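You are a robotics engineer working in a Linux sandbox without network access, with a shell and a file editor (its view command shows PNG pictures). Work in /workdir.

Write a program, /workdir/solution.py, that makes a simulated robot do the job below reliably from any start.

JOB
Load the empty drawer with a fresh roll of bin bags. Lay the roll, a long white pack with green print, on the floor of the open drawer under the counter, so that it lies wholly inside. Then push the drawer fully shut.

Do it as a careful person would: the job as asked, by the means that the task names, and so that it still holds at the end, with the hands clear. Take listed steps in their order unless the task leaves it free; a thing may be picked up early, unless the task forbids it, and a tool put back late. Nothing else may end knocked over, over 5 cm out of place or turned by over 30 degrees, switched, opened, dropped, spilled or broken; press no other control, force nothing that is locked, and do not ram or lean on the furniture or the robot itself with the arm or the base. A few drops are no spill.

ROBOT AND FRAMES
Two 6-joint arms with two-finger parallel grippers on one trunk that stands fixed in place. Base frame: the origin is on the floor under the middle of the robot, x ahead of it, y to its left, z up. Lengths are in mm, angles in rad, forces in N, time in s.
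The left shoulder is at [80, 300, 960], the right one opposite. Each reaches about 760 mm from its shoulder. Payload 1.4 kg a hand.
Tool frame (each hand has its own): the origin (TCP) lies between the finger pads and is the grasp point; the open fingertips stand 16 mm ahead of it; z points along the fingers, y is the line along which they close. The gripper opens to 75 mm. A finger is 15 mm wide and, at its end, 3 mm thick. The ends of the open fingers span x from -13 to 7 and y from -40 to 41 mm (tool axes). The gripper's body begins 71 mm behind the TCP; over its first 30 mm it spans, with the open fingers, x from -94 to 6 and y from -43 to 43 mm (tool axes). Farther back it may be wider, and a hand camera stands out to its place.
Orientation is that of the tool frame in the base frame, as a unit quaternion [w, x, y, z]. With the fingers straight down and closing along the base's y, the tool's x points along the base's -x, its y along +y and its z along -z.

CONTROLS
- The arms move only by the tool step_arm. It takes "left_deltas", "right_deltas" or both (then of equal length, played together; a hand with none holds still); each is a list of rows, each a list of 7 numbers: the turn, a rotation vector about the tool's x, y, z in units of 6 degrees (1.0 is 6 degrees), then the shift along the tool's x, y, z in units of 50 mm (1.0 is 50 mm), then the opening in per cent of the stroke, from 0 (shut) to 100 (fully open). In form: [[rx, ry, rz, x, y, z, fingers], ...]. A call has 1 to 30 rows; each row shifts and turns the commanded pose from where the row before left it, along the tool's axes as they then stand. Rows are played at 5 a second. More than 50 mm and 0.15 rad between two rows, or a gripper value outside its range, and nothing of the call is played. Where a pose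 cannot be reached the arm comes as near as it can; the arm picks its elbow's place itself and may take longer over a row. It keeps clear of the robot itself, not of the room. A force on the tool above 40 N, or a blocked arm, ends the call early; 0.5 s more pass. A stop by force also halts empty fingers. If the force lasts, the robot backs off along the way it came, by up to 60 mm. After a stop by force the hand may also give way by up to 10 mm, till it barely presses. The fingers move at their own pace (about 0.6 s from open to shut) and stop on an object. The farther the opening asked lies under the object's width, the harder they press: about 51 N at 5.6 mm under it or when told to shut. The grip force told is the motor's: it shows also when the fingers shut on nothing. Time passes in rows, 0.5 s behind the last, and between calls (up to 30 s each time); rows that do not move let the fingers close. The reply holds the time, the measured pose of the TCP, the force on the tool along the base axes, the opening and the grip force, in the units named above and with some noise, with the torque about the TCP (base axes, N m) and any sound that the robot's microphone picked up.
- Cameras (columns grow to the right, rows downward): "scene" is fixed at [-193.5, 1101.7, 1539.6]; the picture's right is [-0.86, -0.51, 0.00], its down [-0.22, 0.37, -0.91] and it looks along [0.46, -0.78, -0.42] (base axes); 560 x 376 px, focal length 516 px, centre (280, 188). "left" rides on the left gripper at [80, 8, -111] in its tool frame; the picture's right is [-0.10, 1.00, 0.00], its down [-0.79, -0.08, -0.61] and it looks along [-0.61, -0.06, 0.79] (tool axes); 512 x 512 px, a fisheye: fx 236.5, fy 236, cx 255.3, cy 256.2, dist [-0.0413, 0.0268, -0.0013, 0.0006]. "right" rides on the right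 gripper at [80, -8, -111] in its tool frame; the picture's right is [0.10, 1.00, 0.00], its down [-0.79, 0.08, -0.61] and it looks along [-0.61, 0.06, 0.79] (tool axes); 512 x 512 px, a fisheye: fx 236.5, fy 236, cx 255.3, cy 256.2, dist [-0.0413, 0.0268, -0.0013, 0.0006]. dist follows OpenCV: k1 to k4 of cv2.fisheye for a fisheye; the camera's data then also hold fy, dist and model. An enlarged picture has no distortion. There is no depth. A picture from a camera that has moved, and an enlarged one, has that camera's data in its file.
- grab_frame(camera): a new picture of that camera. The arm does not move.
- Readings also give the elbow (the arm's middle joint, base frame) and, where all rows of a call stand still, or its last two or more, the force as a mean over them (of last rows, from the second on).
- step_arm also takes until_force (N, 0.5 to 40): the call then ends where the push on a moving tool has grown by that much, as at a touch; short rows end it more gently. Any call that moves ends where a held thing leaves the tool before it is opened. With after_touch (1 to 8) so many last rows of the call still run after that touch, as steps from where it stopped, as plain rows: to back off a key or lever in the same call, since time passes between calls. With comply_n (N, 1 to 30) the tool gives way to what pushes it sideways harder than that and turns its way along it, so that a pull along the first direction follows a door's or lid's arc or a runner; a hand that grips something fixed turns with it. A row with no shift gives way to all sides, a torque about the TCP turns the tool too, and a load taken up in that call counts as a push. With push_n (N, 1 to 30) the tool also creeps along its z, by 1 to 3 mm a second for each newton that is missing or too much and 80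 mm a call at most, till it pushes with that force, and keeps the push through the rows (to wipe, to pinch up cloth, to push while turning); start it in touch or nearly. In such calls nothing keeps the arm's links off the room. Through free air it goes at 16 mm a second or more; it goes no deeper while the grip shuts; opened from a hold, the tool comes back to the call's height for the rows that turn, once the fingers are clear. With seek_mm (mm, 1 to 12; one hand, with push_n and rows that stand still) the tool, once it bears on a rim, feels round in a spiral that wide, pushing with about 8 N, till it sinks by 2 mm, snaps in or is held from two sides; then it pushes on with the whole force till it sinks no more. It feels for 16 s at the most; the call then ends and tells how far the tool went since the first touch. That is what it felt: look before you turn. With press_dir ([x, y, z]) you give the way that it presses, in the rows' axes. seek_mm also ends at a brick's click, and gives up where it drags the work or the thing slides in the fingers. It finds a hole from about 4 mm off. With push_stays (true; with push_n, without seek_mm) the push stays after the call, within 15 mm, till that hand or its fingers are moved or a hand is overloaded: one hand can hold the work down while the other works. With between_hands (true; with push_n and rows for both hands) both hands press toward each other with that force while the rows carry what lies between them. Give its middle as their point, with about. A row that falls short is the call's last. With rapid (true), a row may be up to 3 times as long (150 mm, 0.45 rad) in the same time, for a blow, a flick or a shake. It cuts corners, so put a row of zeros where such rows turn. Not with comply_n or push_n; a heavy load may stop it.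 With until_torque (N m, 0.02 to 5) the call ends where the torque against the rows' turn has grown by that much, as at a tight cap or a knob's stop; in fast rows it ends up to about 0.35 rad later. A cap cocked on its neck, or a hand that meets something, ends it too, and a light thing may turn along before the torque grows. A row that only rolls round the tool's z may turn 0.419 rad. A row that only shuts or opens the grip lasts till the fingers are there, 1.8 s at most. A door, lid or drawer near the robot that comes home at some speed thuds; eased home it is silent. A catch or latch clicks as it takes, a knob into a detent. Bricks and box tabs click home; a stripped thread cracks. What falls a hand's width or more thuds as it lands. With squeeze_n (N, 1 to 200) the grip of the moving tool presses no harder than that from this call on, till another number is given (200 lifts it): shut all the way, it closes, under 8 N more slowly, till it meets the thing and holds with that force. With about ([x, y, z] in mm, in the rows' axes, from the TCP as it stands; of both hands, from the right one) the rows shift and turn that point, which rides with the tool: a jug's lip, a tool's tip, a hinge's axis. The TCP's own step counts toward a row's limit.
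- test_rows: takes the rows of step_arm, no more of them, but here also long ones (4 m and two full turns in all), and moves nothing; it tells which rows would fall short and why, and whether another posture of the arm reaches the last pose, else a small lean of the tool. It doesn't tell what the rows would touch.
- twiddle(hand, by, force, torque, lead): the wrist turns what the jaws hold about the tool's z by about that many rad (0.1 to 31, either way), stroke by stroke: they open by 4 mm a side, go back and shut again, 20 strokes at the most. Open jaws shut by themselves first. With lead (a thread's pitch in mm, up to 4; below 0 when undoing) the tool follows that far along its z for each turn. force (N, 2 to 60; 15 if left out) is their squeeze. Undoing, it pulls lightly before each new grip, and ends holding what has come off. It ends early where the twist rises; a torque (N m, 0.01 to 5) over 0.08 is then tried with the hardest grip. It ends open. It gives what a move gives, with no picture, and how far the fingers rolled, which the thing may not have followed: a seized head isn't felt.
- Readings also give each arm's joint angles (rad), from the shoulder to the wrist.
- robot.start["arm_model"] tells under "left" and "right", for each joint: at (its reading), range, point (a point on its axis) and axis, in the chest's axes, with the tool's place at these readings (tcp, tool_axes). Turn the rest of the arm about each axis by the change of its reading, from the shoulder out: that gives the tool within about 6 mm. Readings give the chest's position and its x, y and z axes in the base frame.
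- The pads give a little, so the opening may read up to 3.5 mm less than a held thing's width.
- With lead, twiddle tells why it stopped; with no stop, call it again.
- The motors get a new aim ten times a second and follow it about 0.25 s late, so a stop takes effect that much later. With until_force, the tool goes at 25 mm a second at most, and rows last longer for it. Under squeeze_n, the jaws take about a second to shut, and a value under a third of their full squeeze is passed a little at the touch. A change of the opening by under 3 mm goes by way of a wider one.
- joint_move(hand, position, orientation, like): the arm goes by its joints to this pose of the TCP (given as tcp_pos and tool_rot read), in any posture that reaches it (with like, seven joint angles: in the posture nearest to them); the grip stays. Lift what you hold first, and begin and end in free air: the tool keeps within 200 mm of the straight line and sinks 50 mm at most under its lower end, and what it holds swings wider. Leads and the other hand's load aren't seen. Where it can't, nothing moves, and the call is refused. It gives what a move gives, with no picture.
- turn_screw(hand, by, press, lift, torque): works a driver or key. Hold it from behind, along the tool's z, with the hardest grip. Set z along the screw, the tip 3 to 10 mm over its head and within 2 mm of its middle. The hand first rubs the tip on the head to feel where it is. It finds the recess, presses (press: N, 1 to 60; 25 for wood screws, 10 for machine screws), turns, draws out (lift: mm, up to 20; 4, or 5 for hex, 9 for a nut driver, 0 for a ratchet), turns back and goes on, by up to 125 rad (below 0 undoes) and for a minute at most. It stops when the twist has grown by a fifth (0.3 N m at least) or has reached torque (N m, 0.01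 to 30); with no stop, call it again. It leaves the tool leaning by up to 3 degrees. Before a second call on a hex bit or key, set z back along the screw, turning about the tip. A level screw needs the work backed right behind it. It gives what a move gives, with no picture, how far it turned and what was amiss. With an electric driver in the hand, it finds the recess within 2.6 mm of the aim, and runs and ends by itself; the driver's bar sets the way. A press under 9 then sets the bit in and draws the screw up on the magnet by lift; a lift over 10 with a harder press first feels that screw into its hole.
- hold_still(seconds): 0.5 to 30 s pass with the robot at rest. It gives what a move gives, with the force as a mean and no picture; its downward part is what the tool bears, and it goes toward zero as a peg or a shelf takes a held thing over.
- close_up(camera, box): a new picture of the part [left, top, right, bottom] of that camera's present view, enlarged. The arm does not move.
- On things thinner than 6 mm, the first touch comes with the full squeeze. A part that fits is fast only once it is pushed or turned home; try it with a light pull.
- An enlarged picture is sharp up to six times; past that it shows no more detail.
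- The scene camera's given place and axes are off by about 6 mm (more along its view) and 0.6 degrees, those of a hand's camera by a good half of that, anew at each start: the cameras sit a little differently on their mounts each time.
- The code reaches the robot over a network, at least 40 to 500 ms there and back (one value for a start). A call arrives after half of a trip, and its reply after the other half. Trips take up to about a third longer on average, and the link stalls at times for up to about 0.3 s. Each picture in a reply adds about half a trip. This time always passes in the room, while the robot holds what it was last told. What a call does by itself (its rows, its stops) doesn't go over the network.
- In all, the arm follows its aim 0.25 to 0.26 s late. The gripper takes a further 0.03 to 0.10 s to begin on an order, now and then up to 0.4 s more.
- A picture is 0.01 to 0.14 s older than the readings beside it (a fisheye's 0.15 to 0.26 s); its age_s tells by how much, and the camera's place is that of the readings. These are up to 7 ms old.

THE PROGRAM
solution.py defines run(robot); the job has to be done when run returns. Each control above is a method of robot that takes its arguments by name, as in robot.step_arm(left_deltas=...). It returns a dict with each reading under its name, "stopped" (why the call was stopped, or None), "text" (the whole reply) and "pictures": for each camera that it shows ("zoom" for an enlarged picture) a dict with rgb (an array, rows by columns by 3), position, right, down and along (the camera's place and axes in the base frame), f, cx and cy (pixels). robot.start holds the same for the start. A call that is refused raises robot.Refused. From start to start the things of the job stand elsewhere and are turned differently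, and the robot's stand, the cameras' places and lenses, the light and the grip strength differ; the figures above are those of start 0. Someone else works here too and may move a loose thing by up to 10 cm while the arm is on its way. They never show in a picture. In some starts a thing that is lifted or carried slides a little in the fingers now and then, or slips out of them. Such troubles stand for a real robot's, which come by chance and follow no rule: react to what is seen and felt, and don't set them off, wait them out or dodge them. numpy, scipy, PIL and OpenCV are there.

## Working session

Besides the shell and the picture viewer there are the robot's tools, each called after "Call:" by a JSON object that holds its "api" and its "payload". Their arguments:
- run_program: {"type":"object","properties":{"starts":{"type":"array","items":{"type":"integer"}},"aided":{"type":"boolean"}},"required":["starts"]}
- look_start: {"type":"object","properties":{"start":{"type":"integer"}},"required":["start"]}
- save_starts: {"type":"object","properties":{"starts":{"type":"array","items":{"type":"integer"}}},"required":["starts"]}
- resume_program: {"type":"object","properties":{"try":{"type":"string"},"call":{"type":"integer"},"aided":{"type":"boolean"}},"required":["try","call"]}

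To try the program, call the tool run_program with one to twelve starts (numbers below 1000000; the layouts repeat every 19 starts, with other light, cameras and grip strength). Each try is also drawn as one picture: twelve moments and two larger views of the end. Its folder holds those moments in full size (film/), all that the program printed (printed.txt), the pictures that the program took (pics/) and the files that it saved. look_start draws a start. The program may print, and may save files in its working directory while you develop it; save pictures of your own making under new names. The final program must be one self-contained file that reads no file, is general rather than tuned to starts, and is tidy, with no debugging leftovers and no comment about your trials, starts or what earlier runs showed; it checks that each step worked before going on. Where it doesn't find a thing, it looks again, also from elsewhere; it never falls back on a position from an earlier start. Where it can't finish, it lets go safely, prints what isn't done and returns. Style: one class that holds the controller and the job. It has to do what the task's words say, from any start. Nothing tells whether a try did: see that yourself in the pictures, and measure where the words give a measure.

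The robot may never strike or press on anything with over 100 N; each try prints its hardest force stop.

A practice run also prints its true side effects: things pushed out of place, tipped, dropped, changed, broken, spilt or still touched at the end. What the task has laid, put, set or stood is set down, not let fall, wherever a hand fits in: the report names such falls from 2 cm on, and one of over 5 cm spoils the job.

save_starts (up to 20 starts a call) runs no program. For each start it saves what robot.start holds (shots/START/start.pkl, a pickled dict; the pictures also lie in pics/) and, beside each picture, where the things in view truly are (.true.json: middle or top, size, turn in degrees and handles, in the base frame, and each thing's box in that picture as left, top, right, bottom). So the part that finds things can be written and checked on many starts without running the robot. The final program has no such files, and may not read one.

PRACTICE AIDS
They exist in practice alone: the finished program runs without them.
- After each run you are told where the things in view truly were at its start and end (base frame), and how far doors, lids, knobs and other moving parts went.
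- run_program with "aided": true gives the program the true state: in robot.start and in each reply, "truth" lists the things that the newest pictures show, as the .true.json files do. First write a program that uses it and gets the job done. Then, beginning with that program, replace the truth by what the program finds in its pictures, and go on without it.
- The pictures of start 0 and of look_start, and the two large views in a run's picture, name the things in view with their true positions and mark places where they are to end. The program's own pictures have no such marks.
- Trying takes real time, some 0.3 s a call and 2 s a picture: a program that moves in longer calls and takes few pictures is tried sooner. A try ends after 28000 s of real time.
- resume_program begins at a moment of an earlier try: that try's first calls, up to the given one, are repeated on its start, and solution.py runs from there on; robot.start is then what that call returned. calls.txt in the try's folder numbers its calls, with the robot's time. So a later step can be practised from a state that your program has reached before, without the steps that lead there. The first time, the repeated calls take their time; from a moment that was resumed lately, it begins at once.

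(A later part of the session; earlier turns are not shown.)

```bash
        lengthwise = np.abs(change @ roll.axis)
        extent = ROLL_HALF_LENGTH * lengthwise + (ROLL_RADIUS + 2) * lengthwise[:, [1, 0, 2]]
        room = np.min([u - extent[:, 0], opening - u - extent[:, 0],
                       DRAWER_HALF_WIDTH - np.abs(v) - extent[:, 1] - 10], axis=0)
        keep = room > 15
        if not keep.any():
            return None
        u, v, swivel, tilt, change, room = (column[keep] for column in (u, v, swivel, tilt, change, room))
        down = np.column_stack([u, v, np.full(len(u), DRAWER_FLOOR + ROLL_RADIUS)])
        down += change @ (position - roll.centre)
        down_axes = change @ axes
        over = down + (roll.centre[2] + LIFT - DRAWER_FLOOR - ROLL_RADIUS) * UP
        back = down - WITHDRAWAL * down_axes[..., 2]
        stations = [over, (over + down) / 2, down, back, back + 60 * UP]
        slack, clear = (np.min(column, axis=0) for column in
                        zip(*(self.assess(station, down_axes, OPEN) for station in stations)))
        lowest_tip = (OPEN / 2) * np.abs(down_axes[:, 2, 1]) - (OPEN / 2) * abs(axes[2, 1])
        cost = (4 * shortfall(slack, 0.4) + 6 * shortfall(clear, 30) + 6 * shortfall(room, 45)
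                + 0.5 * swivel ** 2 + 4 * tilt ** 2 + 0.1 * np.clip(lowest_tip, 0, None)
                + np.linalg.norm(over - position, axis=1) / 1000)
        cost[(slack < 0.03) | (clear < 8)] = np.inf
        best = cost.argmin()
        if np.isinf(cost[best]):
            return None
        return SimpleNamespace(over=over[best], down=down[best], back=back[best], axes=down_axes[best])

    def plan_strokes(self):
        """Pushes on the drawer's front that go as far in as the arm can in one attitude, best first."""
        spots = np.array([(-220, 780), (-160, 780), (160, 780), (-220, 845), (-140, 845),
                          (-60, 845), (20, 845), (100, 845)], float)
        spot, bearing, lean, spin = grid(range(len(spots)), np.radians(np.arange(-40, 41, 20)),
                                         np.radians((25, 40, 55, 70, 80)),
                                         np.radians(np.arange(-150, 181, 30)))
        axes = turn_about(UP, np.pi + bearing) @ turn_about(ALONG, -lean) @ FINGERS_DOWN @ turn_about(UP, spin)
        shut = np.column_stack([np.full(len(spot), FRONT_FACE), spots[spot.astype(int)]]) - axes @ FINGERTIP
        slide = self.estimate[SLIDE]

        def margin(at, ahead=0.0):
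            slack, clear = self.assess(shut + (at + ahead) * OUT, axes, SHUT, at)
            return np.minimum(100 * slack, clear)

        worst = np.minimum(margin(slide, RUN_UP), margin(slide))
        strokes = []
        for end in [end for end in (200, 130, 65) if end < slide - 50] + [0]:
            worst = np.minimum(worst, margin(end))
            if end == 0:
                worst[self.inverse(*self.to_read(shut - OVERTRAVEL * OUT, axes))[1] < 0] = -1
            merit = np.minimum(worst, 21) - 4 * bearing ** 2 + 0.01 * worst - end / 50 + 3 * (end == 0)
            strokes += [SimpleNamespace(shut=shut[index], axes=axes[index], end=end, merit=merit[index])
                        for index in np.argsort(-merit)[:4] if worst[index] > 8]
        return sorted(strokes, key=lambda stroke: -stroke.merit)

    # ---- the job ----

    def go_to_lookout(self, bearing, lean=0.58, reach=330):
        """Raise the shut hand to where its camera overlooks the work; the bearing is from ahead."""
        position, axes = self.read_pose()
        if self.estimate is None and position[2] < 980:
            self.glide_read(np.r_[position[:2], 990], axes)
        self.gap = SHUT
        heading = turn_about(UP, bearing)
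        base = self.robot.start["arm_model"][self.hand]["point"][0]
        position = np.r_[base[:2], 1130] + heading @ (reach * OUT)
        axes = heading @ turn_about(ALONG, -lean) @ FINGERS_DOWN
        if self.estimate is not None:
            return self.travel(*self.to_true(position, axes))
        return not self.swing(self.inverse(position[None], axes[None])[0][0])

    def survey(self):
        """Find the counter and the drawer, with whichever hand has them before it."""
        for self.hand, side in (("left", 1), ("right", -1)):
            for bearing in (0, 0.5, -0.5):
                self.white = None
                if self.go_to_lookout(side * bearing) and self.search_furniture(self.take_view()):
                    return
        raise RuntimeError("the open drawer was not found")

    def seek_roll(self):
        """Look for the roll from here, then from other places."""
        base = self.to_counter(np.array(self.robot.start["arm_model"][self.hand]["point"][0]))
        bearing = np.arctan2(-base[1], -base[0]) + self.estimate[HEADING]
        bearing = (bearing + np.pi) % (2 * np.pi) - np.pi
        roll = self.find_roll(self.look())
        for turned, lean, reach in ((0, 0.6, 330), (0.35, 0.7, 400), (-0.35, 0.7, 400), (-0.7, 0.6, 300)):
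            if roll is None and self.go_to_lookout(bearing + turned, lean, reach):
                roll = self.find_roll(self.look())
        if roll is None:
            raise RuntimeError("the roll was not found")
        return roll

    def take_roll(self, roll):
        """Shut the fingers on the roll; give it as it lies in them, or None after a miss."""
        grip = self.plan_grip(roll)
        self.gap = OPEN
        for _ in range(6):
            position, axes, _ = (column[0] for column in self.grasp_poses(roll, grip))
            if not self.travel(position - STANDOFF * axes[:, 2], axes):
                return None
            seen = self.find_roll(self.look())
            if seen is None:
                return None
            seen.axis *= np.sign(seen.axis @ roll.axis)
            moved = np.linalg.norm(seen.centre - roll.centre) + 100 * np.linalg.norm(seen.axis - roll.axis)
            roll = seen
            if moved < 12:
                break
            if moved > 30:
                grip = self.plan_grip(roll)
        position, axes, _ = (column[0] for column in self.grasp_poses(roll, grip))
        self.settle(position - STANDOFF * axes[:, 2], axes)
        self.glide(position, axes, 8, until_force=20)
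        if np.linalg.norm(self.pose()[0] - position) < 10:
            seen = self.find_roll(self.look())
            if seen and np.linalg.norm(seen.centre - roll.centre) < 20:
                self.set_fingers(SHUT)
                if self.grips_roll():
                    return roll
        self.let_go()
        return None

    def let_go(self):
        """Open the fingers and draw them back the way they point."""
        self.set_fingers(OPEN)
        position, axes = self.pose()
        self.glide(position - WITHDRAWAL * axes[:, 2], axes, 12)

    def lay_roll(self, roll):
        """Carry the gripped roll to the drawer's floor and let go; tell whether it was set down."""
        position, axes = self.pose()
        plan = self.plan_laying(roll, position, axes)
        if plan is None:
            self.let_go()
            return False
        for target in ((position + LIFT * UP, axes), (plan.over, plan.axes), (plan.down + 25 * UP, plan.axes)):
            self.glide(*target, 16)
            if not self.grips_roll():
                self.gap = OPEN
                return False
        for _ in range(3):
            self.glide(plan.down - 8 * UP, plan.axes, 5, until_force=12)
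            if self.pose()[0][2] < plan.down[2] + 6:
                break
        set_down = self.grips_roll()
        self.let_go()
        self.glide(plan.back + 130 * UP, plan.axes)
        return set_down

    def load_drawer(self):
        laid = False
        for _ in range(8):
            roll = self.seek_roll()
            if laid and self.lies_in_drawer(roll):
                return
            roll = self.take_roll(roll)
            laid = roll is not None and self.lay_roll(roll)
        raise RuntimeError("the roll could not be laid in the drawer")

    def push(self, stroke):
        """Push the drawer's front to the stroke's end; tell whether it met a firm stop."""
        goal = stroke.shut + (stroke.end or -OVERTRAVEL) * OUT
        blocked = False
        for _ in range(6):
            before = self.pose()[0]
            self.glide(goal, stroke.axes, 12, until_force=20)
            position = self.pose()[0]
            blocked = before[0] - position[0] < 2 and position[0] > goal[0] + 8
            if blocked or position[0] < goal[0] + 8:
                break
        self.estimate[SLIDE] = np.clip(position[0] - stroke.shut[0], 0, self.estimate[SLIDE])
        self.doubt[SLIDE, SLIDE] += 100
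        self.glide(np.r_[position[0] + RUN_UP + 15, stroke.shut[1:]], stroke.axes, 12)
        return blocked

    def shut_drawer(self):
        self.gap = SHUT
        for _ in range(5):
            stroke = next((stroke for stroke in self.plan_strokes()
                           if self.travel(stroke.shut + (self.estimate[SLIDE] + RUN_UP) * OUT, stroke.axes)), None)
            if stroke is None:
                raise RuntimeError("the drawer's front is out of reach")
            self.look()
            blocked = self.push(stroke)
            self.look()
            if blocked and self.estimate[SLIDE] < 12:
                return
        raise RuntimeError("the drawer does not shut")

    def run(self):
        to_do = ["lay the roll in the drawer", "push the drawer shut"]
        try:
            self.survey()
            self.load_drawer()
            to_do.pop(0)
            self.shut_drawer()
            to_do.pop(0)
        except (RuntimeError, self.robot.Refused) as trouble:
            print(f"Not done: {'; '.join(to_do)} ({trouble}).")
        else:
            print("The roll lies in the drawer, and the drawer is shut.")
        if self.estimate is not None:
            self.go_to_lookout(0)


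def run(robot):
    DrawerLoader(robot).run()
'''
s=s.replace('''# Tone of a surface''','''STANDOFF = 75.0             # the last look at the roll is from so far back
LIFT = 30.0
WITHDRAWAL = 45.0
RUN_UP = 30.0               # a push begins so far before the drawer's front
OVERTRAVEL = 30.0           # and the last one aims so far beyond its shut place

# Tone of a surface''')
open('job.py','w').write(s)
E
cat > dev.py <<'E'


# ---------------- development wrapper ----------------
import pickle, time, traceback
class _Proxy:
    def __init__(s, robot):
        s._r = robot; s.start = robot.start; s.Refused = robot.Refused; s.log = []; s.job = None; s.truth = {}
        s.note(robot.start)
    def note(s, r):
        for t in r.get('truth') or []: s.truth[t['name']] = t
    def __getattr__(s, name):
        def f(**k):
            r = getattr(s._r, name)(**k)
            s.note(r)
            j = s.job
            s.log.append((name, dict(est=None if j.estimate is None else j.estimate.copy(), doubt=j.doubt, white=j.white, hand=j.hand), k, dict(r)))
            if name == 'step_arm':
                h = j.hand
                rows = np.array(k.get(h + '_deltas'))
                odd = [l[:170] for l in r['text'].split('\n') if not l.startswith(('time', 'left_', 'right_', 'chest', 'left joints', 'right joints'))]
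                p = j.to_true(np.array(r[h + '_tcp_pos']), np.eye(3))[0].round(1) if j.estimate is not None else r[h + '_tcp_pos']
                print('   #%d step n=%d t=%.1f K' % (len(s.log), len(rows), r['time']), p, 'F', r[h + '_contact_force'], 'gap', r[h + '_finger_gap'], {a: b for a, b in k.items() if 'deltas' not in a} or '', odd or '')
            return r
        return f
def _trace(cls, name, show):
    fn = getattr(cls, name)
    def g(self, *a, **k):
        t = time.process_time(); r = fn(self, *a, **k)
        print(name, '(%.1fs)' % (time.process_time() - t), show(self, a, r)); return r
    setattr(cls, name, g)
def _est(j):
    e = j.estimate
    if e is None: return ''
    out = 'xy %.0f %.0f head %.1f slide %.1f twist %s shift %s' % (e[0], e[1], np.degrees(e[2]), e[3], np.degrees(e[4:7]).round(1), e[7:].round(1))
    d = j.robot.truth.get('dish cupboard drawer')
    if d:
        n = unit(np.array(d['axis'])); o = np.array(d['handles'][0]) - n * (d['now'] + 3)
        out += ' | true %.0f %.0f slide %.0f' % (o[0], o[1], d['now'])
    return out
def _roll(j, r):
    out = 'None' if r is None else '%s head %.1f score %.2f' % (r.centre.round(1), np.degrees(np.arctan2(r.axis[0], r.axis[1])) % 180, r.score)
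    t = j.robot.truth.get('roll of trash bags'); d = j.robot.truth.get('dish cupboard drawer')
    if t and d:
        n = unit(np.array(d['axis'])); o = np.array(d['handles'][0]) - n * (d['now'] + 3); o[2] = 0
        K = np.c_[n, np.cross(UP, n), UP]; a = np.array([np.cos(np.radians(t['yaw'])), np.sin(np.radians(t['yaw'])), 0]) @ K
        out += ' | true %s head %.1f tilt %s' % (((t['centre'] - o) @ K).round(0), np.degrees(np.arctan2(a[0], a[1])) % 180, t['tilt'])
    return out
np.set_printoptions(suppress=True, linewidth=200)
_trace(DrawerLoader, 'search_furniture', lambda j, a, r: (r, _est(j)))
_trace(DrawerLoader, 'look', lambda j, a, r: '#%d good %s matched %d %s' % (len(j.robot.log), r.fit.good, r.fit.matched, _est(j)))
_trace(DrawerLoader, 'find_roll', lambda j, a, r: _roll(j, r))
_trace(DrawerLoader, 'plan_grip', lambda j, a, r: (r * [1, 57.3, 57.3, 1]).round())
_trace(DrawerLoader, 'plan_laying', lambda j, a, r: r and (r.down.round(), r.axes[:, 2].round(2), r.axes[:, 1].round(2)))
_trace(DrawerLoader, 'plan_strokes', lambda j, a, r: [(s.shut.round().tolist(), s.axes[:, 2].round(2).tolist(), s.end, round(float(s.merit), 1)) for s in r[:1]])
_trace(DrawerLoader, 'plan_way', lambda j, a, r: r and len(r))
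_trace(DrawerLoader, 'push', lambda j, a, r: (r, _est(j)))
def run(robot):
    p = _Proxy(robot); j = DrawerLoader(p); p.job = j
    try: j.run()
    finally: pickle.dump(p.log, open('log.pkl', 'wb'))
E
cat > t5.py <<'E'
from job import *
from data import *
import time
np.set_printoptions(suppress=True,precision=1,linewidth=200)
class Rb:
    def hold_still(s,seconds): return s.read
    def grab_frame(s,camera): return {'pictures':{camera:s.pic}}
for st,fr in frames('runs/00[23]_start*'):
    r=Rb();r.start=pickle.load(open(f'shots/{st}/start.pkl','rb'));o,K,T=trueK(st)
    j=DrawerLoader(r)
    for i,(r.pic,r.read,_) in enumerate(fr[:4]):
        t=time.time()
        if i==0: v=j.take_view();print('found',j.search_furniture(v))
        else: v=j.look()
        t1=time.time();roll=j.find_roll(v);e=j.estimate
        print(st,i,e[:2]-o[:2],'%.1f'%((np.degrees(e[2]-np.arctan2(K[1,0],K[0,0]))+180)%360-180),'%.1f'%e[3],np.degrees(e[4:7]),e[7:],'roll',roll and (roll.centre-(T['roll of trash bags']['centre']-o)@K,round(float(np.degrees(np.arctan2(*(K@roll.axis)[1::-1]))-T['roll of trash bags']['yaw']+90)%180-90,1),round(float(roll.score),2)),'%.1f %.1f'%(t1-t,time.time()-t1))
E
python3 t5.py
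```

```text
found True
0 0 [10.3 13.1] 0.8 287.6 [ 2.1  0.5 -1.3] [-0.  -0.   1.2] roll (array([ 2.3, -1.4, -1. ]), 1.0, 0.95) 1.8 1.0
0 1 [ 5.5 11.4] 0.6 287.8 [ 2.4  1.2 -1. ] [ 0.9 -0.5  0.3] roll (array([ 2.3,  0.6, -1. ]), -0.0, 0.95) 0.1 0.3
0 2 [3.2 7.2] 0.1 287.9 [ 2.7  1.6 -1.3] [ 0.9  0.1 -2.1] roll (array([ 0.5,  3.2, -1. ]), 0.0, 0.96) 0.1 0.3
0 3 [3.9 6.6] 1.1 285.8 [ 2.7 -0.5 -1.9] [ 1.5  2.5 -2.5] roll (array([ 3.3, -3. , -1. ]), 1.0, 0.89) 0.2 0.3
found True
13 0 [-6.9 31.3] 4.3 288.0 [-1.3  3.   0.6] [ 0.  -0.1 -0.1] roll (array([  0.4, -11.5,  -1. ]), 1.0, 0.92) 1.6 0.6
13 1 [-12.2  34.1] 4.8 287.5 [-1.5  3.5  0.4] [ 0.8  0.2 -0.1] roll (array([ 0.5, -3.5, -1. ]), 0.0, 0.95) 0.2 0.3
13 2 [-7.4 24.5] 3.0 288.8 [-1.2  3.3  1.7] [1.6 1.3 0.4] roll (array([ -6.8, -13.1,  -1. ]), -0.0, 0.81) 0.1 0.3
13 3 [-1.8 20.6] 1.7 290.2 [-0.2  3.6  3.2] [ 0.  -0.7  0.8] roll (array([ 3.4, -3.9, -1. ]), 0.0, 0.91) 0.2 0.3
found True
14 0 [ 1.2 -6.1] -3.2 289.1 [ 0.7 -0.5 -0.1] [-0.1  0.   2. ] roll (array([ 3.4, -8.2, -1. ]), 0.0, 0.82) 1.6 0.8
14 1 [ 0.9 -1.6] -2.2 288.2 [ 0.5  0.7 -1.4] [-0.2 -0.4  1.4] roll (array([-1.4,  5.2, -1. ]), 0.0, 0.94) 0.1 0.3
14 2 [4.1 4.6] -0.5 288.0 [ 0.2  1.2 -3.3] [-0.4 -0.   0.4] roll (array([-2.4,  4.5, -1. ]), -2.0, 0.9) 0.2 0.3
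14 3 [4.7 8.2] 0.2 288.8 [ 0.3  1.  -3.4] [ 0.4 -0.6  1.7] roll (array([ 3. , -5.9, -1. ]), 2.0, 0.86) 0.2 0.3
found FalseTraceback (most recent call last):
  File "/workdir/t5.py", line 15, in <module>
    t1=time.time();roll=j.find_roll(v);e=j.estimate
                        ~~~~~~~~~~~^^^
  File "/workdir/job.py", line 562, in find_roll
    eye, axes = self.camera(view)
                ~~~~~~~~~~~^^^^^^
  File "/workdir/job.py", line 425, in camera
    position, axes = self.to_true(view.position, view.axes, estimate)
                     ~~~~~~~~~~~~^^^^^^^^^^^^^^^^^^^^^^^^^^^^^^^^^^^^
  File "/workdir/job.py", line 205, in to_true
    return (self.to_counter(position + estimate[SHIFT], estimate),
                                       ~~~~~~~~^^^^^^^
TypeError: 'NoneType' object is not subscriptable
```

```bash
cd /workdir && ls -la && wc -l job.py dev.py && cat job.py
```

```text
total 144
drwxr-xr-x  7 agent agent  4096 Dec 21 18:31 .
drwxr-xr-x 22 root  root   4096 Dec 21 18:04 ..
-rw-r--r--  1 agent agent   839 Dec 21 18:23 col.py
-rw-r--r--  1 agent agent   867 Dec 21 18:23 data.py
-rw-r--r--  1 agent agent  3581 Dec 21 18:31 dev.py
-rw-r--r--  1 agent agent  2656 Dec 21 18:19 explore1.py
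-rw-r--r--  1 agent agent 45705 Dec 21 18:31 job.py
-rw-r--r--  1 agent agent  2341 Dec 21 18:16 kin.py
-rw-r--r--  1 agent agent  3291 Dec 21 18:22 meas.py
-rw-r--r--  1 agent agent   530 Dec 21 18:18 mk.py
-rw-r--r--  1 agent agent   556 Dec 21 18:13 mont.py
drwxr-xr-x  2 agent agent  4096 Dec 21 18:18 my
drwxr-xr-x  2 agent agent  4096 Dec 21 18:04 pics
drwxr-xr-x  9 agent agent  4096 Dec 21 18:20 runs
drwxr-xr-x 21 agent agent  4096 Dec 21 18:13 shots
-rw-r--r--  1 agent agent  2659 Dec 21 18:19 solution.py
drwxr-xr-x  3 agent agent  4096 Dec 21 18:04 start0
-rw-r--r--  1 agent agent   825 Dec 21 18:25 t1.py
-rw-r--r--  1 agent agent   557 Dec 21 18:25 t2.py
-rw-r--r--  1 agent agent  1184 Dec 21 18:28 t3.py
-rw-r--r--  1 agent agent  1003 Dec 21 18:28 t4.py
-rw-r--r--  1 agent agent   969 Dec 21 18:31 t5.py
-rw-r--r--  1 agent agent   924 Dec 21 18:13 tab.py
-rw-r--r--  1 agent agent  6402 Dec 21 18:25 vis.py
  880 job.py
   60 dev.py
  940 total
"""Lay the roll of bin bags in the open drawer, then push the drawer shut.

A box model of the counter and the drawer is fitted to every picture of the hand camera. The fit
tells where the furniture stands, how far the drawer is out and by how much the hand's readings
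are off. Poses are planned in the counter frame: u points out of the counter's front edge, v runs
along that edge from the drawer's middle, z is the height over the floor. Lengths are in mm.
"""
from itertools import product
from types import SimpleNamespace

import cv2
import numpy as np
from scipy.ndimage import uniform_filter1d
from scipy.optimize import least_squares
from scipy.spatial.transform import Rotation

OUT, ALONG, UP = np.eye(3)
FINGERS_DOWN = np.diag([-1.0, 1.0, -1.0])
OPEN, SHUT = 75.0, 0.0
FINGERTIP = np.array([-3.0, 0.0, 16.0])

COUNTER_TOP = 910.0
DRAWER_FLOOR = 768.0
DRAWER_HALF_WIDTH = 235.0
FRONT_FACE = -36.0          # u of the shut drawer's outer face
FRONT_WALL = -65.0          # u of the shut drawer's inner front wall
ROLL_HALF_LENGTH = 95.0
ROLL_RADIUS = 26.0

STANDOFF = 75.0             # the last look at the roll is from so far back
LIFT = 30.0
WITHDRAWAL = 45.0
RUN_UP = 30.0               # a push begins so far before the drawer's front
OVERTRAVEL = 30.0           # and the last one aims so far beyond its shut place

# Tone of a surface: how warm its colour is beside white.
WHITE, ROOM, WARM, UNKNOWN = 0.0, 0.48, 1.0, np.nan

# The estimate: the counter frame's x, y and heading in the base frame, how far the drawer is out,
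# and the turn (tool axes) and shift (base axes) from the hand's read pose to its true one.
HEADING, SLIDE, TWIST, SHIFT = 2, 3, slice(4, 7), slice(7, 10)
FIRST_DOUBT = np.array([60, 60, 0.2, 40, 0.05, 0.05, 0.05, 4, 4, 4])


def turn(vector):
    """Rotation matrices of rotation vectors."""
    vector = np.asarray(vector, float)
    return Rotation.from_rotvec(vector.reshape(-1, 3)).as_matrix().reshape(vector.shape + (3,))


def turn_about(axis, angle):
    """Rotation matrices about one axis."""
    return turn(np.asarray(angle, float)[..., None] * axis)


def turn_vector(matrix):
    """Rotation vectors of rotation matrices."""
    return Rotation.from_matrix(matrix.reshape(-1, 3, 3)).as_rotvec().reshape(matrix.shape[:-1])


def unit(vector):
    return vector / (np.linalg.norm(vector, axis=-1, keepdims=True) + 1e-12)


def grid(*ranges):
    """All combinations of the ranges' values, as one array for each range."""
    return [axis.ravel().astype(float) for axis in np.meshgrid(*ranges, indexing="ij")]


def shortfall(value, wanted):
    """A cost that grows as a value falls below what is wanted."""
    return np.clip(1 - value / wanted, 0, None) ** 2


def furniture(slide):
    """Boxes (tone, low corner, high corner): the counter, the drawer's five parts, the rest."""
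    back = slide + FRONT_WALL + 12
    return [
        (WARM, (-620, -302, 880), (0, 305, COUNTER_TOP)),
        (WARM, (back, -277, 735), (slide + FRONT_FACE, 277, 872)),
        (WHITE, (-500, -247, 745), (back, 247, DRAWER_FLOOR)),
        (WHITE, (-500, -247, 745), (back, -DRAWER_HALF_WIDTH, 842)),
        (WHITE, (-500, DRAWER_HALF_WIDTH, 745), (back, 247, 842)),
        (WHITE, (back - 12, -247, 745), (back, 247, 842)),
        (WHITE, (-620, -1065, 0), (-2, -302, 908)),                  # range
        (UNKNOWN, (0, -1040, 720), (65, -330, 790)),                 # oven handle
        (UNKNOWN, (-600, -305, 0), (FRONT_FACE, 300, 732)),          # cupboard
        (UNKNOWN, (-600, -305, 0), (-53, -250, 880)),
        (UNKNOWN, (-600, 250, 0), (-53, 305, 880)),
    ]


def obstacles(slide, loose_things):
    """Low and high corners of all that the arm keeps clear of."""
    boxes = [box[1:] for box in furniture(slide)] + [
        ((slide + FRONT_FACE, -100, 797), (slide + 10, 100, 811)),   # drawer handle
        ((0, -1040, 825), (32, -355, 888)),                          # knobs
        ((-600, -1030, 900), (-35, -350, 957)),                      # grates
        ((-620, 310, 0), (1500, 400, 2500)),                         # wall
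    ]
    if loose_things:
        boxes.append(((-620, -302, COUNTER_TOP), (-15, 305, COUNTER_TOP + 2 * ROLL_RADIUS)))
    return np.array(boxes, float).transpose(1, 0, 2)


def box_distance(points, low, high):
    """Distance from each point to the nearest box."""
    outside = np.maximum(low - points[..., None, :], points[..., None, :] - high)
    return np.linalg.norm(np.clip(outside, 0, None), axis=-1).min(-1)


def first_hit(boxes, eye, rays):
    """Tone and distance of what each ray meets first."""
    tones, low, high = (np.array(column, float) for column in zip(*boxes))
    scale = 1 / np.where(np.abs(rays) < 1e-9, 1e-9, rays)[:, None]
    to_low, to_high = (low - eye) * scale, (high - eye) * scale
    enter, leave = np.minimum(to_low, to_high).max(2), np.maximum(to_low, to_high).min(2)
    distance = np.where((enter < leave) & (enter > 0), enter, np.inf)
    nearest = distance.min(1)
    return np.where(np.isfinite(nearest), tones[distance.argmin(1)], ROOM), nearest


def to_pixels(picture, rays):
    """Where rays, given in the camera's axes, fall in a fisheye picture."""
    radius = np.hypot(rays[..., 0], rays[..., 1]) + 1e-9
    angle = np.arctan2(radius, rays[..., 2])
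    scale = angle * np.polyval([*picture["dist"][::-1], 1], angle ** 2) / radius
    return np.stack([picture["cx"] + picture["f"] * scale * rays[..., 0],
                     picture["cy"] + picture["fy"] * scale * rays[..., 1]], -1)


def to_rays(picture, pixels):
    """Unit rays, in the camera's axes, through pixels of a fisheye picture."""
    flat = (pixels - [picture["cx"], picture["cy"]]) / [picture["f"], picture["fy"]]
    angles = np.linspace(0, 1.6, 200)
    radii = angles * np.polyval([*picture["dist"][::-1], 1], angles ** 2)
    angle = np.interp(np.linalg.norm(flat, axis=-1), radii, angles)[:, None]
    return np.hstack([unit(flat) * np.sin(angle), np.cos(angle)])


def sample(image, pixels):
    """The image's values at an array of pixels; zero outside the image."""
    pixels = pixels.astype(np.float32)
    parts = [cv2.remap(image, pixels[first:first + 30000], None, cv2.INTER_LINEAR)
             for first in range(0, len(pixels), 30000)]
    return np.concatenate(parts)


def hand_balls(gap):
    """Balls (x, y, z, radius) that cover the hand, in the tool frame; the fingertips come first."""
    half = gap / 2
    tips = [(-3, half, 8, 10), (-3, -half, 8, 10)]
    sides = [(-3, half + 6, -25, 10), (-35, half + 6, -25, 10), (-3, half + 12, -60, 11),
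             (-78, half + 12, -60, 11), (-5, 34, -80, 13), (-83, 34, -80, 13)]
    middle = [(-80, 0, -95, 16), (-43, 0, -115, 33), (-43, 0, -165, 35), (40, 0, -125, 12),
              (86, 0, -119, 26)]
    return np.array(tips + sides + [(x, -y, z, r) for x, y, z, r in sides] + middle, float)


def hand_hulls(gap):
    """Convex point sets, in the tool frame, that cover the hand in its own camera's view."""
    half = gap / 2
    finger = np.array([(7, half, 16), (-13, half, 16), (7, half + 4, 16), (7, half, -70),
                       (7, half + 22, -62), (-90, half + 22, -62), (-90, half, -62)])
    return [finger, finger * [1, -1, 1],
            np.array(list(product((-94, 6), (-46, 46), (-66, -88))), float),
            np.array(list(product((-70, -14), (-28, 28), (-80, -170))), float)]


class DrawerLoader:
    """Controls the robot and does the job. A step that cannot be done raises RuntimeError."""

    def __init__(self, robot):
        self.robot = robot
        self.readings = robot.start
        self.hand = "left"
        self.gap = OPEN
        self.white = None
        self.estimate = None
        self.doubt = None

    # ---- readings and frames ----

    def call(self, control, **arguments):
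        """Use a control that gives readings, and keep them."""
        self.readings = getattr(self.robot, control)(**arguments)
        return self.readings

    def reading(self, name, hand=None):
        return np.array(self.readings[f"{hand or self.hand}_{name}"], float)

    def read_pose(self, hand=None):
        """The tool's pose in the base frame, as the motors tell it."""
        quaternion = np.roll(self.reading("tool_rot", hand), -1)
        return self.reading("tcp_pos", hand), Rotation.from_quat(quaternion).as_matrix()

    def to_counter(self, points, estimate=None):
        """Points of the base frame in the counter frame."""
        estimate = self.estimate if estimate is None else estimate
        return (points - [*estimate[:2], 0]) @ turn_about(UP, estimate[HEADING])

    def to_true(self, position, axes, estimate=None):
        """The true pose in the counter frame that goes with a read pose."""
        estimate = self.estimate if estimate is None else estimate
        return (self.to_counter(position + estimate[SHIFT], estimate),
                turn_about(UP, -estimate[HEADING]) @ axes @ turn(estimate[TWIST]))

    def to_read(self, position, axes):
        """The read pose that goes with a true pose in the counter frame."""
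        heading = turn_about(UP, self.estimate[HEADING])
        return (position @ heading.T + [*self.estimate[:2], 0] - self.estimate[SHIFT],
                heading @ axes @ turn(-self.estimate[TWIST]))

    def pose(self):
        return self.to_true(*self.read_pose())

    # ---- kinematics and clearance ----

    def forward(self, angles, hand=None):
        """Tool poses, joint places and joint axes for rows of joint angles."""
        model = self.robot.start["arm_model"][hand or self.hand]
        chest = np.array(self.robot.start["chest position"])
        rotation, offset = np.tile(np.eye(3), (len(angles), 1, 1)), np.zeros((len(angles), 3))
        places, directions = [], []
        for change, point, axis in zip((angles - model["at"]).T, model["point"], model["axis"]):
            point, axis = chest + point, unit(np.array(axis))
            places.append(rotation @ point + offset)
            directions.append(rotation @ axis)
            rotation = rotation @ turn_about(axis, change)
            offset = places[-1] - rotation @ point
        tool = Rotation.from_matrix(np.transpose(model["tool_axes"])).as_matrix()
        return (rotation @ (chest + model["tcp"]) + offset, rotation @ tool,
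                np.stack(places, 1), np.stack(directions, 1))

    def inverse(self, positions, axes):
        """Joint angles for read poses, and their slack to the limits (below 0: out of reach)."""
        model = self.robot.start["arm_model"][self.hand]
        low, high = np.transpose(model["range"])
        reach = positions - model["point"][0]
        angles = np.tile([0, 0.4, 0, 1.5, 0.7, np.pi / 2, 0], (len(positions), 1))
        angles[:, 0] = np.arctan2(reach[:, 1], reach[:, 0]) * model["axis"][0][2]
        for _ in range(16):
            at, at_axes, places, directions = self.forward(angles)
            miss = np.hstack([positions - at, 200 * turn_vector(axes @ at_axes.swapaxes(1, 2))])
            effect = np.dstack([np.cross(directions, at[:, None] - places), 200 * directions])
            pull = np.linalg.solve(effect.swapaxes(1, 2) @ effect + 50 * np.eye(6), miss[..., None])
            step = (effect @ pull)[..., 0]
            step /= np.maximum(1, np.abs(step).max(1, keepdims=True) / 0.5)
            angles = np.clip(angles + step, low, high)
        stretched = np.array([0, 0, 0, 0.35, 0, 0, 0])
        slack = np.minimum(angles - low - stretched, high - angles)[:, high > low].min(1)
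        return angles, np.where(np.linalg.norm(miss, axis=1) < 1, slack, -1)

    def arm_balls(self, angles, gap, hand=None):
        """Centres (base frame) and radii of balls that cover the hand and the forearm."""
        position, axes, places, directions = self.forward(angles, hand)
        if hand is None:
            position, axes = position + self.estimate[SHIFT], axes @ turn(self.estimate[TWIST])
        balls = hand_balls(gap)
        centres = position[:, None] + balls[:, :3] @ axes.swapaxes(1, 2)
        outward = unit(places[:, 5] - position - axes @ [-43, 0, -167])
        links = [places[:, 5] + 25 * outward, *np.linspace(places[:, 3], places[:, 4], 4)]
        return np.hstack([centres, np.stack(links, 1)]), np.r_[balls[:, 3], np.full(5, 42)]

    def clearance(self, angles, gap, slide=None, at_work=True):
        """The arm's least distance to the room and to the rest of the robot.

        At work the fingertips may touch things; on the way they also keep above the counter's.
        """
        centres, radii = self.arm_balls(angles, gap)
        if at_work:
            centres, radii = centres[:, 2:], radii[2:]
        slide = self.estimate[SLIDE] if slide is None else slide
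        room = box_distance(self.to_counter(centres), *obstacles(slide, not at_work))
        trunk = box_distance(centres, np.array([[-100, -435, 800], [-100, -80, 0]]),
                             np.array([[155, 435, 866], [60, 80, 1700]]))
        idle = "right" if self.hand == "left" else "left"
        others, sizes = self.arm_balls(self.reading("joint angles", idle)[None], OPEN, idle)
        other_arm = (np.linalg.norm(centres[:, :, None] - others, axis=-1) - sizes).min(-1)
        return (np.minimum(room, np.minimum(trunk, other_arm) - 15) - radii).min(1)

    def assess(self, positions, axes, gap, slide=None):
        """Joint slack and clearance of true poses."""
        angles, slack = self.inverse(*self.to_read(positions, axes))
        clear = np.full(len(slack), -1.0)
        if (slack > 0).any():
            clear[slack > 0] = self.clearance(angles[slack > 0], gap, slide)
        return slack, clear

    # ---- motion ----
< truncated lines 320-624 >
...score_rolls(self, view, spots, centres, axes):
        """How well rolls at these places explain the picture: 1 at best."""
        eye = self.camera(view)[0]
        lengthwise = ((eye - centres) * axes).sum(1, keepdims=True)
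        toward = eye - centres - lengthwise * axes
        sine = np.clip(ROLL_RADIUS / np.linalg.norm(toward, axis=1, keepdims=True), 0, 0.9)
        toward, level = unit(toward), np.cross(UP, axes)
        rim, outward = [], []
        for side in (-1, 1):
            normal = side * np.sqrt(1 - sine ** 2) * np.cross(axes, toward) + sine * toward
            rim += [centres + s * axes + ROLL_RADIUS * normal for s in np.linspace(-64, 64, 9)]
            outward += [3.5 * normal] * 9
            # Seen at a slant, the round body hides the flat far end.
            shoulder = 70 + ROLL_RADIUS * (70 - side * lengthwise) / np.maximum(eye[2] - centres[:, 2:] - ROLL_RADIUS, 10)
            end = side * np.maximum(ROLL_HALF_LENGTH, shoulder) * axes
            rim += [centres + end + s * level for s in (-14, -5, 5, 14)]
            outward += [side * 7 * axes] * 4
        rim, outward = np.stack(rim, 1), np.stack(outward, 1)
        inner, outer = self.project(view, rim - outward), self.project(view, rim + outward)
        contrast = np.linalg.norm(sample(view.colour, inner) - sample(view.colour, outer), axis=2)
        not_warm = 1 - np.clip(sample(view.tone, inner) / 0.7 - 0.3, 0, 1)
        free = np.minimum(sample(view.free, inner), sample(view.free, outer))
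        edge = (free * np.tanh(contrast / 0.35) * not_warm + (1 - free) * 0.3).mean(1)

        rays = unit(spots - eye)
        normals = unit(np.cross(axes[:, None], rays))
        beside = np.abs(((centres - eye)[:, None] * normals).sum(2))
        beyond = np.abs(((spots - centres[:, None]) * axes[:, None]).sum(2))
        covered = (np.clip((ROLL_RADIUS + 4 - beside) / 4, 0, 1) * (beyond < ROLL_HALF_LENGTH + 25)).mean(1)
        return 0.7 * edge + 0.3 * covered

    def lies_in_drawer(self, roll):
        extent = ROLL_HALF_LENGTH * np.abs(roll.axis) + ROLL_RADIUS * np.abs(roll.axis[[1, 0, 2]])
        return (roll.centre[2] < COUNTER_TOP
                and roll.centre[0] + extent[0] < self.estimate[SLIDE] + FRONT_WALL + 12
                and abs(roll.centre[1]) + extent[1] < DRAWER_HALF_WIDTH + 12)

    # ---- planning ----

    @staticmethod
    def grasp_poses(roll, grips):
        """Tool poses for grips: rows of side, lean along the roll, tilt round it, offset along it."""
        side, lean, tilt, offset = np.atleast_2d(grips).T
        heading = np.arctan2(side * roll.axis[1], side * roll.axis[0])
        upright = turn_about(UP, heading) @ FINGERS_DOWN @ turn_about(OUT, tilt)
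        axes = upright @ turn_about(ALONG, -lean)
        tip = 16 * np.cos(lean) + np.maximum(7 * np.sin(lean), -13 * np.sin(lean))
        room = (ROLL_RADIUS - 2 - (OPEN / 2 + 3) * np.abs(np.sin(tilt))) / np.cos(tilt)
        depth = np.clip(room, 7, tip)
        positions = roll.centre + np.outer(offset, roll.axis) + (depth - tip)[:, None] * upright[..., 2]
        return positions, axes, room

    def plan_grip(self, roll):
        """The most upright and central grip that the arm reaches, with a way to lay the roll down."""
        grips = np.column_stack(grid((-1, 1), np.radians(np.arange(-30, 56, 7)),
                                     np.radians(np.arange(-35, 36, 7)), (-36, -18, 0, 18, 36)))
        positions, axes, room = self.grasp_poses(roll, grips)
        slack, clear = self.assess(positions, axes, OPEN)
        keep = (slack > 0.03) & (clear > 5)
        grips, positions, axes, room, slack, clear = (
            column[keep] for column in (grips, positions, axes, room, slack, clear))
        for shift in (LIFT * UP, -STANDOFF / 2 * axes[..., 2], -STANDOFF * axes[..., 2]):
            if keep.any():
                more_slack, more_clear = self.assess(positions + shift, axes, OPEN)
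                slack, clear = np.minimum(slack, more_slack), np.minimum(clear, more_clear)
        _, lean, tilt, offset = grips.T
        cost = ((lean - 0.25) ** 2 * 2 + tilt ** 2 * 2 + (offset / 35) ** 2 + 0.4 * np.clip(7 - room, 0, None)
                + 4 * shortfall(slack, 0.4) + 6 * shortfall(clear, 25))
        usable = np.flatnonzero((slack > 0.03) & (clear > 5))
        for index in usable[np.argsort(cost[usable])][:12]:
            if self.plan_laying(roll, positions[index], axes[index]):
                return grips[index]
        raise RuntimeError("no grip on the roll is within reach")

    def plan_laying(self, roll, position, axes):
        """Where to lay the roll that the tool holds at this pose, and the pose above it, or None."""
        opening = self.estimate[SLIDE] + FRONT_WALL
        u, v, swivel, tilt = grid(np.linspace(55, opening - 55, 6), np.arange(-90, 91, 30),
                                  np.radians(np.arange(-30, 31, 15)), np.radians((-15, 0, 15)))
        swivel += (np.arctan2(roll.axis[0], roll.axis[1]) + np.pi / 2) % np.pi - np.pi / 2
        change = turn_about(UP, swivel) @ turn_about(roll.axis, tilt)
        lengthwise = np.abs(change @ roll.axis)
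        extent = ROLL_HALF_LENGTH * lengthwise + (ROLL_RADIUS + 2) * lengthwise[:, [1, 0, 2]]
        room = np.min([u - extent[:, 0], opening - u - extent[:, 0],
                       DRAWER_HALF_WIDTH - np.abs(v) - extent[:, 1] - 10], axis=0)
        keep = room > 15
        if not keep.any():
            return None
        u, v, swivel, tilt, change, room = (column[keep] for column in (u, v, swivel, tilt, change, room))
        down = np.column_stack([u, v, np.full(len(u), DRAWER_FLOOR + ROLL_RADIUS)])
        down += change @ (position - roll.centre)
        down_axes = change @ axes
        over = down + (roll.centre[2] + LIFT - DRAWER_FLOOR - ROLL_RADIUS) * UP
        back = down - WITHDRAWAL * down_axes[..., 2]
        stations = [over, (over + down) / 2, down, back, back + 60 * UP]
        slack, clear = (np.min(column, axis=0) for column in
                        zip(*(self.assess(station, down_axes, OPEN) for station in stations)))
        lowest_tip = (OPEN / 2) * np.abs(down_axes[:, 2, 1]) - (OPEN / 2) * abs(axes[2, 1])
        cost = (4 * shortfall(slack, 0.4) + 6 * shortfall(clear, 30) + 6 * shortfall(room, 45)
                + 0.5 * swivel ** 2 + 4 * tilt ** 2 + 0.1 * np.clip(lowest_tip, 0, None)
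                + np.linalg.norm(over - position, axis=1) / 1000)
        cost[(slack < 0.03) | (clear < 8)] = np.inf
        best = cost.argmin()
        if np.isinf(cost[best]):
            return None
        return SimpleNamespace(over=over[best], down=down[best], back=back[best], axes=down_axes[best])

    def plan_strokes(self):
        """Pushes on the drawer's front that go as far in as the arm can in one attitude, best first."""
        spots = np.array([(-220, 780), (-160, 780), (160, 780), (-220, 845), (-140, 845),
                          (-60, 845), (20, 845), (100, 845)], float)
        spot, bearing, lean, spin = grid(range(len(spots)), np.radians(np.arange(-40, 41, 20)),
                                         np.radians((25, 40, 55, 70, 80)),
                                         np.radians(np.arange(-150, 181, 30)))
        axes = turn_about(UP, np.pi + bearing) @ turn_about(ALONG, -lean) @ FINGERS_DOWN @ turn_about(UP, spin)
        shut = np.column_stack([np.full(len(spot), FRONT_FACE), spots[spot.astype(int)]]) - axes @ FINGERTIP
        slide = self.estimate[SLIDE]

        def margin(at, ahead=0.0):
            slack, clear = self.assess(shut + (at + ahead) * OUT, axes, SHUT, at)
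            return np.minimum(100 * slack, clear)

        worst = np.minimum(margin(slide, RUN_UP), margin(slide))
        strokes = []
        for end in [end for end in (200, 130, 65) if end < slide - 50] + [0]:
            worst = np.minimum(worst, margin(end))
            if end == 0:
                worst[self.inverse(*self.to_read(shut - OVERTRAVEL * OUT, axes))[1] < 0] = -1
            merit = np.minimum(worst, 21) - 4 * bearing ** 2 + 0.01 * worst - end / 50 + 3 * (end == 0)
            strokes += [SimpleNamespace(shut=shut[index], axes=axes[index], end=end, merit=merit[index])
                        for index in np.argsort(-merit)[:4] if worst[index] > 8]
        return sorted(strokes, key=lambda stroke: -stroke.merit)

    # ---- the job ----

    def go_to_lookout(self, bearing, lean=0.58, reach=330):
        """Raise the shut hand to where its camera overlooks the work; the bearing is from ahead."""
        position, axes = self.read_pose()
        if self.estimate is None and position[2] < 980:
            self.glide_read(np.r_[position[:2], 990], axes)
        self.gap = SHUT
        heading = turn_about(UP, bearing)
        base = self.robot.start["arm_model"][self.hand]["point"][0]
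        position = np.r_[base[:2], 1130] + heading @ (reach * OUT)
        axes = heading @ turn_about(ALONG, -lean) @ FINGERS_DOWN
        if self.estimate is not None:
            return self.travel(*self.to_true(position, axes))
        return not self.swing(self.inverse(position[None], axes[None])[0][0])

    def survey(self):
        """Find the counter and the drawer, with whichever hand has them before it."""
        for self.hand, side in (("left", 1), ("right", -1)):
            for bearing in (0, 0.5, -0.5):
                self.white = None
                if self.go_to_lookout(side * bearing) and self.search_furniture(self.take_view()):
                    return
        raise RuntimeError("the open drawer was not found")

    def seek_roll(self):
        """Look for the roll from here, then from other places."""
        base = self.to_counter(np.array(self.robot.start["arm_model"][self.hand]["point"][0]))
        bearing = np.arctan2(-base[1], -base[0]) + self.estimate[HEADING]
        bearing = (bearing + np.pi) % (2 * np.pi) - np.pi
        roll = self.find_roll(self.look())
        for turned, lean, reach in ((0, 0.6, 330), (0.35, 0.7, 400), (-0.35, 0.7, 400), (-0.7, 0.6, 300)):
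            if roll is None and self.go_to_lookout(bearing + turned, lean, reach):
                roll = self.find_roll(self.look())
        if roll is None:
            raise RuntimeError("the roll was not found")
        return roll

    def take_roll(self, roll):
        """Shut the fingers on the roll; give it as it lies in them, or None after a miss."""
        grip = self.plan_grip(roll)
        self.gap = OPEN
        for _ in range(6):
            position, axes, _ = (column[0] for column in self.grasp_poses(roll, grip))
            if not self.travel(position - STANDOFF * axes[:, 2], axes):
                return None
            seen = self.find_roll(self.look())
            if seen is None:
                return None
            seen.axis *= np.sign(seen.axis @ roll.axis)
            moved = np.linalg.norm(seen.centre - roll.centre) + 100 * np.linalg.norm(seen.axis - roll.axis)
            roll = seen
            if moved < 12:
                break
            if moved > 30:
                grip = self.plan_grip(roll)
        position, axes, _ = (column[0] for column in self.grasp_poses(roll, grip))
        self.settle(position - STANDOFF * axes[:, 2], axes)
        self.glide(position, axes, 8, until_force=20)
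        if np.linalg.norm(self.pose()[0] - position) < 10:
            seen = self.find_roll(self.look())
            if seen and np.linalg.norm(seen.centre - roll.centre) < 20:
                self.set_fingers(SHUT)
                if self.grips_roll():
                    return roll
        self.let_go()
        return None

    def let_go(self):
        """Open the fingers and draw them back the way they point."""
        self.set_fingers(OPEN)
        position, axes = self.pose()
        self.glide(position - WITHDRAWAL * axes[:, 2], axes, 12)

    def lay_roll(self, roll):
        """Carry the gripped roll to the drawer's floor and let go; tell whether it was set down."""
        position, axes = self.pose()
        plan = self.plan_laying(roll, position, axes)
        if plan is None:
            self.let_go()
            return False
        for target in ((position + LIFT * UP, axes), (plan.over, plan.axes), (plan.down + 25 * UP, plan.axes)):
            self.glide(*target, 16)
            if not self.grips_roll():
                self.gap = OPEN
                return False
        for _ in range(3):
            self.glide(plan.down - 8 * UP, plan.axes, 5, until_force=12)
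            if self.pose()[0][2] < plan.down[2] + 6:
                break
        set_down = self.grips_roll()
        self.let_go()
        self.glide(plan.back + 130 * UP, plan.axes)
        return set_down

    def load_drawer(self):
        laid = False
        for _ in range(8):
            roll = self.seek_roll()
            if laid and self.lies_in_drawer(roll):
                return
            roll = self.take_roll(roll)
            laid = roll is not None and self.lay_roll(roll)
        raise RuntimeError("the roll could not be laid in the drawer")

    def push(self, stroke):
        """Push the drawer's front to the stroke's end; tell whether it met a firm stop."""
        goal = stroke.shut + (stroke.end or -OVERTRAVEL) * OUT
        blocked = False
        for _ in range(6):
            before = self.pose()[0]
            self.glide(goal, stroke.axes, 12, until_force=20)
            position = self.pose()[0]
            blocked = before[0] - position[0] < 2 and position[0] > goal[0] + 8
            if blocked or position[0] < goal[0] + 8:
                break
        self.estimate[SLIDE] = np.clip(position[0] - stroke.shut[0], 0, self.estimate[SLIDE])
        self.doubt[SLIDE, SLIDE] += 100
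        self.glide(np.r_[position[0] + RUN_UP + 15, stroke.shut[1:]], stroke.axes, 12)
        return blocked

    def shut_drawer(self):
        self.gap = SHUT
        for _ in range(5):
            stroke = next((stroke for stroke in self.plan_strokes()
                           if self.travel(stroke.shut + (self.estimate[SLIDE] + RUN_UP) * OUT, stroke.axes)), None)
            if stroke is None:
                raise RuntimeError("the drawer's front is out of reach")
            self.look()
            blocked = self.push(stroke)
            self.look()
            if blocked and self.estimate[SLIDE] < 12:
                return
        raise RuntimeError("the drawer does not shut")

    def run(self):
        to_do = ["lay the roll in the drawer", "push the drawer shut"]
        try:
            self.survey()
            self.load_drawer()
            to_do.pop(0)
            self.shut_drawer()
            to_do.pop(0)
        except (RuntimeError, self.robot.Refused) as trouble:
            print(f"Not done: {'; '.join(to_do)} ({trouble}).")
        else:
            print("The roll lies in the drawer, and the drawer is shut.")
        if self.estimate is not None:
            self.go_to_lookout(0)


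def run(robot):
    DrawerLoader(robot).run()
```

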